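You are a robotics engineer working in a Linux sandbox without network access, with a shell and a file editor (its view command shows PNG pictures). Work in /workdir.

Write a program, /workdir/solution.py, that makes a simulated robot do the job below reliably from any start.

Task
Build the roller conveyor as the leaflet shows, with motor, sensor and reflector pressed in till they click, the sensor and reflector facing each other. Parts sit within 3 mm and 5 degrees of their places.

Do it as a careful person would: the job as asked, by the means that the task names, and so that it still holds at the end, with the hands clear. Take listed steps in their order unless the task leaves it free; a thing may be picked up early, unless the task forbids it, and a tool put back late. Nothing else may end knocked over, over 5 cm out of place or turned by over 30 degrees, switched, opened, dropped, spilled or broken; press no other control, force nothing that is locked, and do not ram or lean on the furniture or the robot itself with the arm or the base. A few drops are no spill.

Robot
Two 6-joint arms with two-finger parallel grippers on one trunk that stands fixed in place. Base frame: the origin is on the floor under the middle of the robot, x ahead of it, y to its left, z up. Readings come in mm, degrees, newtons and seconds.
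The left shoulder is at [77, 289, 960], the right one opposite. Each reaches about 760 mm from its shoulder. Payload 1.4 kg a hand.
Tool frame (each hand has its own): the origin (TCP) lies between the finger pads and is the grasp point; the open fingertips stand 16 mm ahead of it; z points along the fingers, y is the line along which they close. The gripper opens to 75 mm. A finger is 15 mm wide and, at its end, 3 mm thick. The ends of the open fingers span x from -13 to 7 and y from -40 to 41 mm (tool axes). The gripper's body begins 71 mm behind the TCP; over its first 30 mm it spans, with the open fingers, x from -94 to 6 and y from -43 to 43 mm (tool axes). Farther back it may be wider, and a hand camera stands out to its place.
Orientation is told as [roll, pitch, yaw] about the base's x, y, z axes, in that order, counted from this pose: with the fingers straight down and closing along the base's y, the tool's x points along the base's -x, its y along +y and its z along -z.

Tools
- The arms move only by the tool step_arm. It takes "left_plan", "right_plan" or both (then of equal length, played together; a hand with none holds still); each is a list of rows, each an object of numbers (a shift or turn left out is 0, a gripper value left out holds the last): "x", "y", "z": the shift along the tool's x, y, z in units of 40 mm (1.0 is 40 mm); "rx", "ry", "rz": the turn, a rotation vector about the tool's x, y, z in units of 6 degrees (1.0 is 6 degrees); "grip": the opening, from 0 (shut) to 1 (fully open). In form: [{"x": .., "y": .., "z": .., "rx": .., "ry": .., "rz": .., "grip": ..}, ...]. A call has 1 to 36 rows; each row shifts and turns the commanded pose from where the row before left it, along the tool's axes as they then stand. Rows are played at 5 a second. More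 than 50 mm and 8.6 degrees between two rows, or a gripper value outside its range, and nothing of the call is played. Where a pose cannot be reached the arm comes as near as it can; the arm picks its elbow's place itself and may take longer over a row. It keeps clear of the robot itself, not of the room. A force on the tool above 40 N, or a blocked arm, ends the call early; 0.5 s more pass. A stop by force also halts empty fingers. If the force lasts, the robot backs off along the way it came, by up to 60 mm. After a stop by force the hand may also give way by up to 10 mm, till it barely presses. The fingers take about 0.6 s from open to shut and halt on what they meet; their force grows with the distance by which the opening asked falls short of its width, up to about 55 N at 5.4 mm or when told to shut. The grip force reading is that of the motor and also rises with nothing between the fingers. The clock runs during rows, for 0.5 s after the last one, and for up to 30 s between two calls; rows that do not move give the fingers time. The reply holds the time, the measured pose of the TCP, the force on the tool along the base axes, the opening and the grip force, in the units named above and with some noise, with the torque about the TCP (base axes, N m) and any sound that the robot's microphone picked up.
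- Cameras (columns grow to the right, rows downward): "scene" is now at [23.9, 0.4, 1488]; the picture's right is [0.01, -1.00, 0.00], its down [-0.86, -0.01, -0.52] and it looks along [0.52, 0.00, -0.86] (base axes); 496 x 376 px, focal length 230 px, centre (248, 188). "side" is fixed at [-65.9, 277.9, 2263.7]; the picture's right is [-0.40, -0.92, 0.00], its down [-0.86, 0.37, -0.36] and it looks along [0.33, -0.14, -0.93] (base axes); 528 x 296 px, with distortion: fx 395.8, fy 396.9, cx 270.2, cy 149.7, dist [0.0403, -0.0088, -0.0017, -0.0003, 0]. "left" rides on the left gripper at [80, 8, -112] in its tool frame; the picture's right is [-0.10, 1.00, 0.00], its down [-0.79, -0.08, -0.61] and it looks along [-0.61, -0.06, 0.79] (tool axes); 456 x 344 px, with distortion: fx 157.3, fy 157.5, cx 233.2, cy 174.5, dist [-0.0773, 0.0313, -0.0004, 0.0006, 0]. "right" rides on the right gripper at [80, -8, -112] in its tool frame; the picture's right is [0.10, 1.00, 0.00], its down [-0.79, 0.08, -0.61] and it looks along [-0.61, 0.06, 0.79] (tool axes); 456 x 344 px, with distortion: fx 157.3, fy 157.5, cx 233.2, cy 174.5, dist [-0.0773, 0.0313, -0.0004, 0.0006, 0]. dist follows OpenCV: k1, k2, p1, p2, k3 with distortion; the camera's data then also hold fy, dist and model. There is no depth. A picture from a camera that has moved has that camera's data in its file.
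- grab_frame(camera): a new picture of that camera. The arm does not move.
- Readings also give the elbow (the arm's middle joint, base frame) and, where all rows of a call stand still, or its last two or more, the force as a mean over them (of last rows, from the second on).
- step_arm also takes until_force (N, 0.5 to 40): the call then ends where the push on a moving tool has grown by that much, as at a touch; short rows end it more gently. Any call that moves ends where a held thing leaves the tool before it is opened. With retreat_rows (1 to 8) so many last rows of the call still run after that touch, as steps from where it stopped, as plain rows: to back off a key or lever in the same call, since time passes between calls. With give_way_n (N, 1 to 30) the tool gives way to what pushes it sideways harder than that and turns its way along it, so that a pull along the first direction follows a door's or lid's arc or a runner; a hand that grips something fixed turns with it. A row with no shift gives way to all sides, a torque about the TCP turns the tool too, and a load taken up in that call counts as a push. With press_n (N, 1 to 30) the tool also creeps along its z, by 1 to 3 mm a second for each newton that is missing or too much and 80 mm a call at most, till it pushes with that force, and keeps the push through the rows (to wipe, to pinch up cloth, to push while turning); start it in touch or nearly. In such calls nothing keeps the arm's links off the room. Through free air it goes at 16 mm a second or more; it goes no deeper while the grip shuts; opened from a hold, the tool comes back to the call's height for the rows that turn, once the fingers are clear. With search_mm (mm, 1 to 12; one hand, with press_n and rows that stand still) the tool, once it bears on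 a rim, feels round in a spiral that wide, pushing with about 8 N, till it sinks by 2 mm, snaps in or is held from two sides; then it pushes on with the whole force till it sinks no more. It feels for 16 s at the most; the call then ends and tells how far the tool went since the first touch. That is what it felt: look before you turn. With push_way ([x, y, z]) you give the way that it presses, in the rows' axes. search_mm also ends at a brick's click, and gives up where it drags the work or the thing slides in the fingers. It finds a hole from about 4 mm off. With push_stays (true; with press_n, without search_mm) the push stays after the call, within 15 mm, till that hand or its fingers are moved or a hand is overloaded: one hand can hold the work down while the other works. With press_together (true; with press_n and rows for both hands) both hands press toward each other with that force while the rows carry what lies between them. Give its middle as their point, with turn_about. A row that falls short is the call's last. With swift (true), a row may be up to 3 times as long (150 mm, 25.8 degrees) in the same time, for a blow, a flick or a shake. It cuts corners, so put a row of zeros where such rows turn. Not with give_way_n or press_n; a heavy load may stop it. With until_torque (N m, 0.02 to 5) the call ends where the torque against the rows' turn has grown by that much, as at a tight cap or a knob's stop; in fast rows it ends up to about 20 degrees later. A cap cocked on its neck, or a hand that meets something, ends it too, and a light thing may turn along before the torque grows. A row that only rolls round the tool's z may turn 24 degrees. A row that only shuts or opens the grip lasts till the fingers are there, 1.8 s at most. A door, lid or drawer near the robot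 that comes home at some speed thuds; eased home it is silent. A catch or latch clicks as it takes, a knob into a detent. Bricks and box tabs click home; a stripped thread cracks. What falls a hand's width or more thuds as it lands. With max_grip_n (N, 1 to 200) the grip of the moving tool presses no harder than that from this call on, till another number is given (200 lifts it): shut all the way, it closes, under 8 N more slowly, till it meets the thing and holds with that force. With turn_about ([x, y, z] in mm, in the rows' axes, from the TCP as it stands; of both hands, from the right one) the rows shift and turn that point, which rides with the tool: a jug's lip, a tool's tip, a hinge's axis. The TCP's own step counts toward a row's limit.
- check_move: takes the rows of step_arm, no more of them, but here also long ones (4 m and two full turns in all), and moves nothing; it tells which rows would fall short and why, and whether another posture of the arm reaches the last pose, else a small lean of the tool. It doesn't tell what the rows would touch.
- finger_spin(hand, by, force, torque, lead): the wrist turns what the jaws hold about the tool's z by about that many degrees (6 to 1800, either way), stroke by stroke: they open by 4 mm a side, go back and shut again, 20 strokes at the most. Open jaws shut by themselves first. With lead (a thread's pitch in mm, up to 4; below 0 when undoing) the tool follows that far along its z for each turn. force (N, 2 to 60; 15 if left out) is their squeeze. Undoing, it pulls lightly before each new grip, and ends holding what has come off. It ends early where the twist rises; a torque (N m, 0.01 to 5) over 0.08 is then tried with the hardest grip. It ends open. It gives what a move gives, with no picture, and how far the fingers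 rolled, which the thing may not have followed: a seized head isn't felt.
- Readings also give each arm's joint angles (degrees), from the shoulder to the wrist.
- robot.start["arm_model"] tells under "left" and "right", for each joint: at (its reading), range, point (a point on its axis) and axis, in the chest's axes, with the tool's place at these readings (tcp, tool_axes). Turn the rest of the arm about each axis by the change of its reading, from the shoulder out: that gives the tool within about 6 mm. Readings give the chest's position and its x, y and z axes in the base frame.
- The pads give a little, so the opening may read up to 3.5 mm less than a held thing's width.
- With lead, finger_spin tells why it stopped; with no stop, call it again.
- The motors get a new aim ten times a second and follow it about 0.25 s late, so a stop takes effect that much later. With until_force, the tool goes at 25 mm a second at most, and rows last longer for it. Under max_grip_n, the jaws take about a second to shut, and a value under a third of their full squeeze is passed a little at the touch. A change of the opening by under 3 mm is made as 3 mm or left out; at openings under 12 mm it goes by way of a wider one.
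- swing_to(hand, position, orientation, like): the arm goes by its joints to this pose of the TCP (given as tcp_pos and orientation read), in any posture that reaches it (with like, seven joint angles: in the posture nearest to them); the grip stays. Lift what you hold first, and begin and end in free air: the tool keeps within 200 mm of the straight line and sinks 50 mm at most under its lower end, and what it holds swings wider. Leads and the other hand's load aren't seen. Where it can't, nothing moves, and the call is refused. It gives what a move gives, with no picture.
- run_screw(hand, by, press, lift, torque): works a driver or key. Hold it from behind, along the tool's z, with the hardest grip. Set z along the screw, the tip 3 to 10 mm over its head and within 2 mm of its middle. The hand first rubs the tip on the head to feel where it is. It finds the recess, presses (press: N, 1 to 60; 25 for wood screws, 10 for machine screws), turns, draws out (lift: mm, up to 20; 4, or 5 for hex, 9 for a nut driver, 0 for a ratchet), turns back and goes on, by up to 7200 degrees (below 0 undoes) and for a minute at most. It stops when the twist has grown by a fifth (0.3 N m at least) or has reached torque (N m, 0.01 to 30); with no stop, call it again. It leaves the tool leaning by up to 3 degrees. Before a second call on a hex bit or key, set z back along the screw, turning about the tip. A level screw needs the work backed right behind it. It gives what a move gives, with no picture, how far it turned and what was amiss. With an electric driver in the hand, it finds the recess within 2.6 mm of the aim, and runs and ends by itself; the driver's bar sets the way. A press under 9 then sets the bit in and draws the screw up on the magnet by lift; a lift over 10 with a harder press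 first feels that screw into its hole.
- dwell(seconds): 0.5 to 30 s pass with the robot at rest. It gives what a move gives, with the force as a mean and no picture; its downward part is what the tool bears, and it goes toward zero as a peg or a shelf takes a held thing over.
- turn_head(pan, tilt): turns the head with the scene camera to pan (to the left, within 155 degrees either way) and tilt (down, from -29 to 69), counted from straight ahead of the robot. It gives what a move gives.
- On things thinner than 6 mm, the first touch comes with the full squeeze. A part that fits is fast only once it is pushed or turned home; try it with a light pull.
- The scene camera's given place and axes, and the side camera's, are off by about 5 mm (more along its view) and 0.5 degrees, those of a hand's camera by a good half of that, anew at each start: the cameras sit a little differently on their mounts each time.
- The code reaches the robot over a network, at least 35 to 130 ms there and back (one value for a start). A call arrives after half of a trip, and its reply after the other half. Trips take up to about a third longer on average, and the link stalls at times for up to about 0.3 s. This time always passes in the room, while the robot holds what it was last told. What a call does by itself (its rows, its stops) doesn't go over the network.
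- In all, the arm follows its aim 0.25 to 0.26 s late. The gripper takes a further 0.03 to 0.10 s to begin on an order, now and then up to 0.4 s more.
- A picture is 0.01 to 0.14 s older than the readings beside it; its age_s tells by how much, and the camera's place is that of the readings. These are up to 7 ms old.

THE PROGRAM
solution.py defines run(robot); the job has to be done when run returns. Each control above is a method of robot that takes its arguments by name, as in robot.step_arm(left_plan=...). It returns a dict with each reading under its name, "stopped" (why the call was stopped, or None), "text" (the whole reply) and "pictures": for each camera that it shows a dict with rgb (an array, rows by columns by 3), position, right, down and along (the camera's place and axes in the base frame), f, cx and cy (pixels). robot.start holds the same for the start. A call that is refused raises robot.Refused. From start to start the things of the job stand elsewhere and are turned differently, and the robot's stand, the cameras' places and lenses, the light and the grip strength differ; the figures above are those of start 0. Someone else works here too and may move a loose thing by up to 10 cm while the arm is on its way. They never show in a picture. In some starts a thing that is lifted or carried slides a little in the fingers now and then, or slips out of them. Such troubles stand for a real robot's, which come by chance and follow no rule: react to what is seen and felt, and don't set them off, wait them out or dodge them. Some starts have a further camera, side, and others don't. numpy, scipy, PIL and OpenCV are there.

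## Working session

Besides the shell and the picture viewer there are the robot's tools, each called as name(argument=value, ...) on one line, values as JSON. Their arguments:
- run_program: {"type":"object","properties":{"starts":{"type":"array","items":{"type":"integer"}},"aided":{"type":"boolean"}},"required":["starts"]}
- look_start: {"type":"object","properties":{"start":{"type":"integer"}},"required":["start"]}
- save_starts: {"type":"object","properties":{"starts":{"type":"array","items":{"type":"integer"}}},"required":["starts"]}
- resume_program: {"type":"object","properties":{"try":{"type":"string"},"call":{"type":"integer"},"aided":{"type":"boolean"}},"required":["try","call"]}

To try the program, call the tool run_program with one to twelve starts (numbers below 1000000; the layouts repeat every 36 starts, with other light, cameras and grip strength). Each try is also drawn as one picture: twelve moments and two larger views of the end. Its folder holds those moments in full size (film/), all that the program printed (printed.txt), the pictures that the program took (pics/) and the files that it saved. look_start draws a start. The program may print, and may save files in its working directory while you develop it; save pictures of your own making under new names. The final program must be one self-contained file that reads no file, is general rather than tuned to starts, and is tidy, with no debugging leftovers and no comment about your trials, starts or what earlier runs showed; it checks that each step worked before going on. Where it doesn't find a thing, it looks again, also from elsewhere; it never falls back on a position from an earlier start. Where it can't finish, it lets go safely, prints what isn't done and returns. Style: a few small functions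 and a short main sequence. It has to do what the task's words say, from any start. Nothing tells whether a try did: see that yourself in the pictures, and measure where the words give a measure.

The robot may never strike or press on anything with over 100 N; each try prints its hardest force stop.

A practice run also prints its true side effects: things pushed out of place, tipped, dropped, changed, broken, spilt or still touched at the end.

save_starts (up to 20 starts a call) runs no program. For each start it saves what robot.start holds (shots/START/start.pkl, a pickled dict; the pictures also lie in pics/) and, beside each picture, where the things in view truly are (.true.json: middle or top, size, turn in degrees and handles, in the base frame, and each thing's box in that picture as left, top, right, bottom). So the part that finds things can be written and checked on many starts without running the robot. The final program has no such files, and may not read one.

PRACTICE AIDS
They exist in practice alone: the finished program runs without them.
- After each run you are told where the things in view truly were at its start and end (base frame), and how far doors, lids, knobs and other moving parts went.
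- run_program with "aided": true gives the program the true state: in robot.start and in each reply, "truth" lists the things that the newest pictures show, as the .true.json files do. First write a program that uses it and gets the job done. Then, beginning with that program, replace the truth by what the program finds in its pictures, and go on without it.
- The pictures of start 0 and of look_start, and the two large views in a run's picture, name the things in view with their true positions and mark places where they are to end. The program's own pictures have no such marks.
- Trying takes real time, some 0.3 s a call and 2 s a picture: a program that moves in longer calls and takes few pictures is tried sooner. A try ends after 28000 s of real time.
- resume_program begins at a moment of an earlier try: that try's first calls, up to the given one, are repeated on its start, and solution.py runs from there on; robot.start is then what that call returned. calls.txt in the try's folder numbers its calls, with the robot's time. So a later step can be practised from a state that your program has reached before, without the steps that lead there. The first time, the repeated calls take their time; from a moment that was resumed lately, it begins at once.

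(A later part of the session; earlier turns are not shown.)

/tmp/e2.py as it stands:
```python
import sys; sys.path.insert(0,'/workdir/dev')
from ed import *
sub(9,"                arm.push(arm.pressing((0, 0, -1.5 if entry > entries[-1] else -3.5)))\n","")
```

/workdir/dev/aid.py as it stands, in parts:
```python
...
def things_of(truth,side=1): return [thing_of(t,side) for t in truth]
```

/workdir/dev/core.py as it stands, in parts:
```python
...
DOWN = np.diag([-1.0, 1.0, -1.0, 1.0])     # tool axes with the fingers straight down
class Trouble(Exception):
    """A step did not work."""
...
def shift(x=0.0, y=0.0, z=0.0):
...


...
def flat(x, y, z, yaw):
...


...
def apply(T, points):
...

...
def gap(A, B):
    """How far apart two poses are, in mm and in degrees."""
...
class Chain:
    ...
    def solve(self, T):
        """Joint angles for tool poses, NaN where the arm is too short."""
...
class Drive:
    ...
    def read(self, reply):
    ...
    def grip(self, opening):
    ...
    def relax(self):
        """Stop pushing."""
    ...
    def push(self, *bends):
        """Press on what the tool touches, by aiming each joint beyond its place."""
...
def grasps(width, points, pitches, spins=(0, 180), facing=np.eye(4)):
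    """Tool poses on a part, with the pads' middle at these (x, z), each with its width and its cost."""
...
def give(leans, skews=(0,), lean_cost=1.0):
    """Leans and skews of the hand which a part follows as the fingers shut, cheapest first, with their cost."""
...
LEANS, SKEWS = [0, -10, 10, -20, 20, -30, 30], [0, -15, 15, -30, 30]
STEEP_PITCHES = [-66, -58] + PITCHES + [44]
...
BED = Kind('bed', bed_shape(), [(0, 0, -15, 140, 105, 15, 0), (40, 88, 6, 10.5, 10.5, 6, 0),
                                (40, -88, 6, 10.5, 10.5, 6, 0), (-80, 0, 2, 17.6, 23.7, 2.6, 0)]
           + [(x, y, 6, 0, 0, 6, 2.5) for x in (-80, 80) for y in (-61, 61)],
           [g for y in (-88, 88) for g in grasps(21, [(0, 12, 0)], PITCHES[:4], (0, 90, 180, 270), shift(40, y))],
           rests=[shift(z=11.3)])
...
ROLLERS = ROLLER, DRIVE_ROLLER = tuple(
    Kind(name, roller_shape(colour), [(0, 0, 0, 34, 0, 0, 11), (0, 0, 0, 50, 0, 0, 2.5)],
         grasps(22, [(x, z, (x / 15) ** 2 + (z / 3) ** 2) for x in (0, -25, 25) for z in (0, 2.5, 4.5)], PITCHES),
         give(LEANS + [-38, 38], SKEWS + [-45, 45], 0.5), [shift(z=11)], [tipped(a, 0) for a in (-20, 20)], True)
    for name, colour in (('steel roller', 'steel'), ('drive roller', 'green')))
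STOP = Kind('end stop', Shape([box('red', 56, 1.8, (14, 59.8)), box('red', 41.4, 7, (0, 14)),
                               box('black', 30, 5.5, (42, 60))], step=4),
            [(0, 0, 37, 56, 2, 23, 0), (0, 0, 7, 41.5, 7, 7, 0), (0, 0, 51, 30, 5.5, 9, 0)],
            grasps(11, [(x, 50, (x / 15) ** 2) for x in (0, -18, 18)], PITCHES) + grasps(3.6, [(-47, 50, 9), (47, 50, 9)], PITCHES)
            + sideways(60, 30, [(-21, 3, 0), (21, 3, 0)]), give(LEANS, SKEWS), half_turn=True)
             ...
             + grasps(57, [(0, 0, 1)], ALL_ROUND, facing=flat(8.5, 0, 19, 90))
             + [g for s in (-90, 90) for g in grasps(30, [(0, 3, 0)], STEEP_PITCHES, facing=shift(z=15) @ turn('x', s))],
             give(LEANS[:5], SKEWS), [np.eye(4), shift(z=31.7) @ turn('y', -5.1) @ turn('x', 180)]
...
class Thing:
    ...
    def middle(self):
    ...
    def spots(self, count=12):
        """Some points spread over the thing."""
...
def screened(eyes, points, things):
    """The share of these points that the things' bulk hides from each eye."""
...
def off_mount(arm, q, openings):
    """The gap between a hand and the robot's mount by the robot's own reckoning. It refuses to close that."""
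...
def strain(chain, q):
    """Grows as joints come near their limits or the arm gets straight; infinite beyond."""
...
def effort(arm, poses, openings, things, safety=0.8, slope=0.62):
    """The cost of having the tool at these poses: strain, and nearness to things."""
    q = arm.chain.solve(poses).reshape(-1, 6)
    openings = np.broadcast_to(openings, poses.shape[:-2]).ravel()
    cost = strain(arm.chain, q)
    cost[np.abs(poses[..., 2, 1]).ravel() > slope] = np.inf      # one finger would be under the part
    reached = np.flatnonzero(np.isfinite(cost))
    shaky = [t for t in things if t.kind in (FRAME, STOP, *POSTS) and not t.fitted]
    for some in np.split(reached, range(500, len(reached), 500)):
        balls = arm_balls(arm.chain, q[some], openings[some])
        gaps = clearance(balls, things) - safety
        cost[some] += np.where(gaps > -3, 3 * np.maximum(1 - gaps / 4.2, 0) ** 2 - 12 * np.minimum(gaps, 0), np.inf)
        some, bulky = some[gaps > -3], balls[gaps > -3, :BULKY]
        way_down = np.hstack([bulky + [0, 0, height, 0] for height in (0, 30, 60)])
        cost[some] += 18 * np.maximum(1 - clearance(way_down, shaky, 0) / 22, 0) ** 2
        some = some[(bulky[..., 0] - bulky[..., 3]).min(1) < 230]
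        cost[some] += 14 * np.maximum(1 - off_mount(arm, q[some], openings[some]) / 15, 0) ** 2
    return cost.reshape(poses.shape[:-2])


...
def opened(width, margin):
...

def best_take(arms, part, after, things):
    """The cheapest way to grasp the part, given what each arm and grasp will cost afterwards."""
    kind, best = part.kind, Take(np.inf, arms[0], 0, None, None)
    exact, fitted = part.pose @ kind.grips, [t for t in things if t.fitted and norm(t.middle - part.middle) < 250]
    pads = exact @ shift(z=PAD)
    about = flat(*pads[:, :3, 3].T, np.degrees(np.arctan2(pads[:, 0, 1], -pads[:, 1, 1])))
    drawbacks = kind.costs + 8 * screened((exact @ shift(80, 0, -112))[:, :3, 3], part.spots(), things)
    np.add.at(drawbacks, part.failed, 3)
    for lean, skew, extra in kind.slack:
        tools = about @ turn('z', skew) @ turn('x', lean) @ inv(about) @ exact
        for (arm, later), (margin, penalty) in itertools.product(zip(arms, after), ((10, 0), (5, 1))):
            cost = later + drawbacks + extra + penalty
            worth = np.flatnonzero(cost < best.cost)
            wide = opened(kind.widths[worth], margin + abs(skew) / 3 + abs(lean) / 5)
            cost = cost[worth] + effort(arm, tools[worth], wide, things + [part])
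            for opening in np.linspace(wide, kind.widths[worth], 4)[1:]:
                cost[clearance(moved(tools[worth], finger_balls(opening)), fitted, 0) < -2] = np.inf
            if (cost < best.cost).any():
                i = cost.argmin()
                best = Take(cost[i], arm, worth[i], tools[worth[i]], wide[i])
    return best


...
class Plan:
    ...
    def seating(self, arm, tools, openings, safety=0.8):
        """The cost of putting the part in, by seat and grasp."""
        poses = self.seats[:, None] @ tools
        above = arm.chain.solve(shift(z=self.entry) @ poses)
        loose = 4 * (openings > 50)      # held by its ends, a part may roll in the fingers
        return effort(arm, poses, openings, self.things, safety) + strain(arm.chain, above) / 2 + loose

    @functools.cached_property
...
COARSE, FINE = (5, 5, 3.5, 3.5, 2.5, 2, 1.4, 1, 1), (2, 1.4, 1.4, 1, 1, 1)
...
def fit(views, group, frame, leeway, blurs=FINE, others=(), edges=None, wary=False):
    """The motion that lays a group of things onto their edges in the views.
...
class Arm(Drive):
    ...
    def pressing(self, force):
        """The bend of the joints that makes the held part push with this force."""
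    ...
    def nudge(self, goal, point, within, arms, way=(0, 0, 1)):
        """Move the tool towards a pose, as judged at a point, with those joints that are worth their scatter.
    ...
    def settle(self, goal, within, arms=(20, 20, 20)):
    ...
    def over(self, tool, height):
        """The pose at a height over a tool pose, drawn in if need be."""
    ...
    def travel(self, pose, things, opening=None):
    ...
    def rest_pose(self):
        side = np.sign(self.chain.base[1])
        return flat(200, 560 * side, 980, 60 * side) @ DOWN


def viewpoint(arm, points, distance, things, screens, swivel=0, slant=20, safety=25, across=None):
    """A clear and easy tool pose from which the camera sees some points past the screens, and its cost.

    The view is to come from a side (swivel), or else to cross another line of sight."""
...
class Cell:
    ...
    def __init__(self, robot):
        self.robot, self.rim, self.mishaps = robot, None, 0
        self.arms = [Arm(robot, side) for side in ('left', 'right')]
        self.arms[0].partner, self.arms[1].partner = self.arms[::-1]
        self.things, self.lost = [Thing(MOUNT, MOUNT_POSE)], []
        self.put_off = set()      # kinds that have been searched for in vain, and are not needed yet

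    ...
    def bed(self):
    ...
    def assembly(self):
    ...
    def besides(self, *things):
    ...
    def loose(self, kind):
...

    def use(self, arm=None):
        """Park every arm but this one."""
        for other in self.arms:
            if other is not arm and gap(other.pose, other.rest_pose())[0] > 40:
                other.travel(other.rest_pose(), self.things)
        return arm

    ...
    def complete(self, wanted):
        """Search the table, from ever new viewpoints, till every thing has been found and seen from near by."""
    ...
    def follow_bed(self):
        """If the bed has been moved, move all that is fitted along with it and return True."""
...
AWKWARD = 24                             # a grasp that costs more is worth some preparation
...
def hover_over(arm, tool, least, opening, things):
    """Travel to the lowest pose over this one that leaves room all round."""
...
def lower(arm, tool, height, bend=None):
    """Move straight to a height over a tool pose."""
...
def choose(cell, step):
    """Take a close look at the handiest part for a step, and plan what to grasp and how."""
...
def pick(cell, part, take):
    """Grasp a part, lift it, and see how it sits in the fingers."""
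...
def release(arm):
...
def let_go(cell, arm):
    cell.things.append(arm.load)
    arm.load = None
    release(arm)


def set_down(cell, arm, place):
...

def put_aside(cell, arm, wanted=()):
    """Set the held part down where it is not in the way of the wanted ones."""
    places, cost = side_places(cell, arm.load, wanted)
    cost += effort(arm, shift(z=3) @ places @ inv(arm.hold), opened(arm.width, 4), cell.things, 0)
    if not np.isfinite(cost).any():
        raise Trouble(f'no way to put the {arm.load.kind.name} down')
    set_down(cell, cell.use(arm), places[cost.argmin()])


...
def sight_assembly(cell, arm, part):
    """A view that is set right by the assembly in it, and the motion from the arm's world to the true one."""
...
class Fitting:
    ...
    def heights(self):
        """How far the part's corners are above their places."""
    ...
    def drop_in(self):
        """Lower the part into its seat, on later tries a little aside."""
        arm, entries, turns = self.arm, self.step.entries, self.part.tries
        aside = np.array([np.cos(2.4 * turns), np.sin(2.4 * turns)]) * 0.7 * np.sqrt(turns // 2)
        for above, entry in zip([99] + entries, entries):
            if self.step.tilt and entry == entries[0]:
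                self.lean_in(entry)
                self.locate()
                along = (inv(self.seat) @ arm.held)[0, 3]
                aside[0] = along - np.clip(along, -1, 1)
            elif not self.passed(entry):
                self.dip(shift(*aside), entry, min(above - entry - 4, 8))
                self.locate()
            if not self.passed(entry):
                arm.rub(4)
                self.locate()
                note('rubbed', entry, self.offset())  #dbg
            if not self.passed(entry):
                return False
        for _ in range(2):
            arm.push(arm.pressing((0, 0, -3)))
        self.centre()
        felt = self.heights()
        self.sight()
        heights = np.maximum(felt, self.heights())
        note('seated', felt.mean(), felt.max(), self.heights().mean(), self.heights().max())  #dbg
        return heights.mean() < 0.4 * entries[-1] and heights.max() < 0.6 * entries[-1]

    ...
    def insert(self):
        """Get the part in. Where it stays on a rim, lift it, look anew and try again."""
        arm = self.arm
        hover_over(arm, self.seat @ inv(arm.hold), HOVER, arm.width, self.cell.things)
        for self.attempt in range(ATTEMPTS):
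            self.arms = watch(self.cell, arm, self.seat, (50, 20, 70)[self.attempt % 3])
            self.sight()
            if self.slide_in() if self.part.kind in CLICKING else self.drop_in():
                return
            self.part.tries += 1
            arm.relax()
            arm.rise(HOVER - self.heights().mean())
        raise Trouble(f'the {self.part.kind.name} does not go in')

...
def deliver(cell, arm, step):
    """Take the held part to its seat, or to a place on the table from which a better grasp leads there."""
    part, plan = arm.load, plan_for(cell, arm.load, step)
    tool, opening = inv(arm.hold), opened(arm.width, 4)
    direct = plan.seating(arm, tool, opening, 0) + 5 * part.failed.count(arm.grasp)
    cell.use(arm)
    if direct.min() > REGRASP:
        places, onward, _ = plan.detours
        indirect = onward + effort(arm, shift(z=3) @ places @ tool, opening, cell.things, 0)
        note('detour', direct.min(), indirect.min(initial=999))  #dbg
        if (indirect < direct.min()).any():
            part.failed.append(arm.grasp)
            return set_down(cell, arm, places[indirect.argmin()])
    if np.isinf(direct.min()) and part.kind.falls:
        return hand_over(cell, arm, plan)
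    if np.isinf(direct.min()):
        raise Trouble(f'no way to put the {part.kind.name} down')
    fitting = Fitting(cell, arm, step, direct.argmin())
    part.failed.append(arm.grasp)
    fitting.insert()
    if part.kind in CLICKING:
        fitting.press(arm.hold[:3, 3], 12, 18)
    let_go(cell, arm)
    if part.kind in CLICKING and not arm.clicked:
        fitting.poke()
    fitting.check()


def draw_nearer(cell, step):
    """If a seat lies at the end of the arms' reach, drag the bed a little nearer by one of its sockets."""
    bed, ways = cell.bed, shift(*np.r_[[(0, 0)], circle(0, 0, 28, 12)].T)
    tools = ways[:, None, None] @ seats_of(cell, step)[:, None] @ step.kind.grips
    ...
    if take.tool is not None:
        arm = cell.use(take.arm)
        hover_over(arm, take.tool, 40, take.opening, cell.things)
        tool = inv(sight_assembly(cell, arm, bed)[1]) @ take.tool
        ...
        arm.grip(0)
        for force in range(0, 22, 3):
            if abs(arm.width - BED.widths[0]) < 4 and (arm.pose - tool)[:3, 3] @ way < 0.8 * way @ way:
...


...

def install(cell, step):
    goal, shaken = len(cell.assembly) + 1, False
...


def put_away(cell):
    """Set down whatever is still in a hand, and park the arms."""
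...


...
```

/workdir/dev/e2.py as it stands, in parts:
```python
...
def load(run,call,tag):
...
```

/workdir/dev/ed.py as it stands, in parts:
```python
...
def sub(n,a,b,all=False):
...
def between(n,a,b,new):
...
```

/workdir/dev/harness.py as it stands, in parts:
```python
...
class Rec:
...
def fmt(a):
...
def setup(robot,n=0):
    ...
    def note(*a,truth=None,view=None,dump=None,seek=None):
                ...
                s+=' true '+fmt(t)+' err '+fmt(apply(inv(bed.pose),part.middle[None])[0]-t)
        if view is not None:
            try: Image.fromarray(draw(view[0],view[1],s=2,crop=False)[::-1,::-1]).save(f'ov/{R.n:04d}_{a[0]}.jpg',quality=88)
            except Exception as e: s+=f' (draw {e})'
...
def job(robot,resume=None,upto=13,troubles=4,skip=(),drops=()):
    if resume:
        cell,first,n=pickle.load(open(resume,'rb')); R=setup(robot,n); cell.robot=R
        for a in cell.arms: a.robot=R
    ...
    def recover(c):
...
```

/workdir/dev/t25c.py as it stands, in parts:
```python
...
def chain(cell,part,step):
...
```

```bash
cd /workdir/dev; ./E <<'EOF'
sub(3,"grasps(30, [(0, 3, 0)], STEEP_PITCHES, facing","grasps(30, [(0, 3, 0), (0, 8.5, 4)], STEEP_PITCHES, facing")
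sub(4,"""        cost[some] += 14 * np.maximum(1 - off_mount(arm, q[some], openings[some]) / 15, 0) ** 2
""","""        way_down = arm.chain.solve(shift(z=np.array([0, 40, 80]))[:, None] @ poses.reshape(-1, 4, 4)[some])
        cost[some] += 14 * np.fmax(1 - np.fmin.reduce(off_mount(arm, way_down, openings[some])) / 15, 0) ** 2
""")
sub(4,"def best_take(arms, part, after, things):","def best_take(arms, part, after, things, slack=None):")
sub(4,"    for lean, skew, extra in kind.slack:","    for lean, skew, extra in slack or kind.slack:")
sub(4,"""        return effort(arm, poses, openings, self.things, safety) + strain(arm.chain, above) / 2 + loose
""","""        hidden = screened((poses @ arm.mount)[..., :3, 3].reshape(-1, 3), Thing(self.part.kind, self.seats[0]).spots(), self.things)
        blind = 30 * np.maximum(hidden.reshape(above.shape[:-1]) - 0.55, 0)
        return effort(arm, poses, openings, self.things, safety) + strain(arm.chain, above) / 2 + loose + blind
""")
sub(9,'''def put_aside(cell, arm, wanted=()):''','''def putting(cell, arm, places):
    """The cost of letting go at these poses of the held part, or a little above them if the fingers stand out under it."""
    return np.min([effort(arm, shift(z=3 + drop) @ places @ inv(arm.hold), opened(arm.width, 4), cell.things, 0) + 2 * drop
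                   for drop in (0, 6, 13)], 0)


def put_aside(cell, arm, wanted=()):''')
sub(9,"    cost += effort(arm, shift(z=3) @ places @ inv(arm.hold), opened(arm.width, 4), cell.things, 0)\n","    cost += putting(cell, arm, places)\n")
sub(9,"onward + effort(arm, shift(z=3) @ places @ tool, opening, cell.things, 0)","onward + putting(cell, arm, places)")
sub(9,"""    tool, opening = inv(arm.hold), opened(arm.width, 4)
    direct = plan.seating(arm, tool, opening, 0) + 5""","""    direct = plan.seating(arm, inv(arm.hold), opened(arm.width, 4), 0) + 5""")
sub(9,"""        for _ in range(2):
            arm.push(arm.pressing((0, 0, -3)))
""","""        for force in (3, 3, 6, 8):
            if force == 3 or self.heights().mean() > 2.5:
                arm.push(arm.pressing((0, 0, -force)))
""")
sub(9,"""        raise Trouble(f'the {self.part.kind.name} does not go in')""","""        self.part.failed.append(arm.grasp)
        raise Trouble(f'the {self.part.kind.name} does not go in')""")
sub(9,'''def draw_nearer(cell, step):''','''def take_hold(cell, take, thing):
    """Shut the fingers on a thing of the assembly. Return where that arm found the grasp."""
    arm = cell.use(take.arm)
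    hover_over(arm, take.tool, 45, take.opening, cell.things)
    for height in (20, 0):
        tool = inv(sight_assembly(cell, arm, thing)[1]) @ take.tool
        lower(arm, tool, height)
        arm.settle(arm.over(tool, height), 2)
    arm.grip(0)
    return tool


def sight_slots(cell, parts):
    """Measure from near by how far some parts that lie in the frames' slots have slid to a side."""
    points, axis = np.concatenate([t.spots() for t in parts]), cell.bed.pose[:3, 1]
    options = [(*viewpoint(arm, points, 165, cell.things, cell.besides(*parts), across=axis), arm) for arm in cell.arms]
    pose, cost, arm = min(options, key=lambda option: option[1] + 2 * bool(cell.parked(option[2])))
    if np.isfinite(cost):
        cell.use(arm).travel(pose, cell.things, 75)
        view = sight_assembly(cell, arm, parts[-1])[0]
        for part in parts:
            part.pose = fit([view], [part], part.pose, (9, 0.5, 0.3, 0.1, 0.2, 0.3), COARSE[3:], cell.besides(part)).motion @ part.pose
    offsets = [(t.middle - cell.bed.middle) @ axis for t in parts]
    note('slots', cost, offsets, view=(view, [parts[-1]] + cell.assembly) if np.isfinite(cost) else None)  #dbg
    return np.array(offsets)


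def true_up(cell, kinds):
    """Shift the fitted parts of these kinds that lie too far to a side back to the middle."""
    parts = [t for t in cell.assembly if t.kind in kinds]
    for _ in range(4):
        offsets = sight_slots(cell, parts)
        part, offset = max(zip(parts, offsets), key=lambda pair: abs(pair[1]))
        if abs(offset) < 1.9:
            return
        take = best_take(cell.arms, part, (0, 0), cell.besides(part), give(LEANS if part.kind in ROLLERS else [0]))
        note('true', offset, take.cost, take.arm.side, take.grasp, take.opening)  #dbg
        if take.cost > AWKWARD:
            return
        arm, back = take.arm, shift(*-offset * cell.bed.pose[:3, 1])
        take_hold(cell, take, part)
        arm.relax()
        goal = shift(z=0.5) @ back @ sight_assembly(cell, arm, part)[1] @ arm.pose
        for within in (0, 0.9, 1.2):
            arm.nudge(inv(sight_assembly(cell, arm, part)[1]) @ goal, part.middle, within, (30, 30, 30))
        part.pose = back @ part.pose
        release(arm)


def draw_nearer(cell, step):''')
between(9,"        arm = cell.use(take.arm)\n        hover_over(arm, take.tool, 40","        for force in range(0, 22, 3):","        arm, tool = take.arm, take_hold(cell, take, bed)\n")
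between(9,"def install(cell, step):","def put_away",'''def advance(cell, step):
    """Get a part for this step, unless a hand holds one, and take it one stage on."""
    arm = next((arm for arm in cell.arms if arm.load), None)
    if not arm:
        cell.complete(step.kind)
        draw_nearer(cell, step)
        arm = pick(cell, *choose(cell, step))
    if arm.load.kind is step.kind:
        deliver(cell, arm, step)
    else:
        put_aside(cell, arm, cell.loose(step.kind))


def install(cell, step):
    """Work at a step, and over its mishaps, till its part is in its place."""
    goal, shaken = len(cell.assembly) + 1, False
    for _ in range(14):
        try:
            if shaken:
                recover(cell)
            shaken = False
            if len(cell.assembly) < goal:
                advance(cell, step)
            if len(cell.assembly) == goal:
                for kinds in ROLLERS, [STOP]:
                    if step.kind in kinds:
                        true_up(cell, kinds)
                return
        except Trouble as trouble:
            print('trying again:', trouble)
            note('TROUBLE', trouble)  #dbg
            cell.mishaps, shaken = cell.mishaps + 1, True
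    raise Trouble(f'the {step.kind.name} is not in its place')


''')
sub(8,'''    def use(self, arm=None):
        """Park every arm but this one."""
        for other in self.arms:
            if other is not arm and gap(other.pose, other.rest_pose())[0] > 40:''','''    def use(self, arm=None):
        """Park every arm but this one."""
        for other in self.arms:
            if other is not arm and not other.parked:''')
sub(9,"2 * bool(cell.parked(option[2]))","2 * option[2].parked")
sub(6,'''        return flat(200, 560 * side, 980, 60 * side) @ DOWN
''','''        return flat(200, 560 * side, 980, 60 * side) @ DOWN

    @property
    def parked(self):
        return gap(self.pose, self.rest_pose())[0] < 40
''')
EOF
grep -n "def off_mount" -A4 core.py; python mo5.py | grep -v '^\['; python - <<'EOF'
s=open('/workdir/dev/harness.py').read()
s=s.replace("        if view is not None:\n            try:","""        if view is not None and a[0]=='slots':
            T=things_of(R.truth); tb=[t for t in T if t.kind is BED]
            if tb: s+=' true '+fmt([float(apply(inv(tb[0].pose),t.middle[None])[0][1]) for t in sorted(T,key=lambda t:apply(inv(tb[0].pose),t.middle[None])[0][0]) if t.kind in(*ROLLERS,STOP) and norm(t.middle-tb[0].middle)<125 and t.middle[2]>785])+f' dist {norm(view[0].pose[:3,3]-view[1][0].middle):.0f}'
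        if view is not None:
            try:""")
open('/workdir/dev/harness.py','w').write(s)
EOF
```

```text
590:def off_mount(arm, q, openings):
591-    """The gap between a hand and the robot's mount by the robot's own reckoning. It refuses to close that."""
592-    balls = GUARDED[:, :4] + np.multiply.outer(np.outer(openings / 2, GUARDED[:, 4]), [0, 1, 0, 0])
593-    return clearance(moved(arm.model.pose(arm.as_read(q)), np.hstack([balls, balls * [1, -1, 1, 1]])), [KEEP_OUT], 0)
594-
39.83069850782975 195 17.093932635078986 195 right 725 [17.96338997 22.73676587] [0.02880808 0.15545864]
36.65087083894314 195 13.914104966192374 195 right 725 [17.96338997 22.73676587] [0.02880808 0.15545864]
```

```bash
cd /workdir/dev; ./E <<'EOF'
sub(9,"""    goal, shaken = len(cell.assembly) + 1, False
    for _ in range(14):
        try:
            if shaken:
                recover(cell)
            shaken = False
""","""    goal = len(cell.assembly) + 1
    for _ in range(14):
        try:
            if cell.shaken:
                recover(cell)
""")
sub(9,"""            cell.mishaps, shaken = cell.mishaps + 1, True
    raise Trouble(f'the {step.kind.name} is not in its place')""","""            cell.mishaps, cell.shaken = cell.mishaps + 1, True
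    if len(cell.assembly) < goal:
        raise Trouble(f'the {step.kind.name} is not in its place')""")
sub(9,"""            arm.load = None
    cell.follow_bed()
""","""            arm.load = None
    cell.follow_bed()
    cell.shaken = False
""")
sub(8,"self.robot, self.rim, self.mishaps = robot, None, 0","self.robot, self.rim, self.mishaps, self.shaken = robot, None, 0, False")
EOF
sed -i 's/cell.robot=R$/cell.robot=R; cell.shaken=False/' harness.py
cat > tu4.py <<'EOF'
from e2 import *
import core
core.note=lambda *a,**k:None
for run in ('033_start88','033_start77','033_start80','033_start103','033_start97','033_start83'):
  out=[]
  for i in (4,6,8,11):
    cell,_,_=pickle.load(open(f'/workdir/runs/{run}/step{i}.pkl','rb')); parts=[t for t in cell.assembly if t.kind in (ROLLERS if i<9 else [STOP])]
    points, axis = np.concatenate([t.spots() for t in parts]), cell.bed.pose[:3, 1]
    options = [(*viewpoint(arm, points, 165, cell.things, cell.besides(*parts), across=axis), arm) for arm in cell.arms]
    pose,cost,arm=min(options,key=lambda o:o[1]); eye=(inv(cell.bed.pose)@pose@arm.mount)[:3,3]
    K=[best_take(cell.arms,p,(0,0),cell.besides(p),give(LEANS if p.kind in ROLLERS else [0])).cost for p in parts]
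    out.append(f'{cost:.0f} {eye.round().astype(int)} take {np.round(K).astype(int)}')
  print(run[4:],' | '.join(out))
EOF
python tu4.py
```

```text
start88 1 [ -6 -29 191] take [2] | 2 [ 28 -31 193] take [2 1 1] | 2 [ 71 -36 191] take [2 1 1 1 1] | 1 [156  -8 207] take [0]
start77 2 [-10 -40 190] take [1] | 2 [  5 -31 202] take [2 1 1] | 2 [ 94 -30 178] take [2 1 1 1 1] | 1 [156 -13 207] take [0]
start80 2 [ -8 -37 190] take [1] | 2 [  9 -24 201] take [1 1 1] | 2 [ 75 -26 190] take [1 1 1 1 1] | 1 [ 95  -6 214] take [1]
start103 2 [ 32 -33 163] take [2] | 2 [ 50 -30 181] take [2 1 1] | 1 [ 75 -27 190] take [1 1 1 1 1] | 1 [157  -9 207] take [0]
start97 2 [-174  -40  177] take [1] | 2 [-114  -37  190] take [1 1 1] | 2 [-92 -45 177] take [1 1 1 2 4] | 5 [  7 -61 171] take [5]
start83 2 [-10 -40 190] take [2] | 2 [  5 -31 202] take [2 2 2] | 2 [ 68 -45 190] take [2 2 2 2 1] | 1 [156 -15 207] take [0]
```

```bash
cd /workdir; cp -r src /tmp/src_035; cat > solution.py <<'EOF'
import sys; sys.path.insert(0,'/workdir/dev')
def run(robot):
    from harness import job
    job(robot,troubles=8)
EOF
```

```text
(no output)
```

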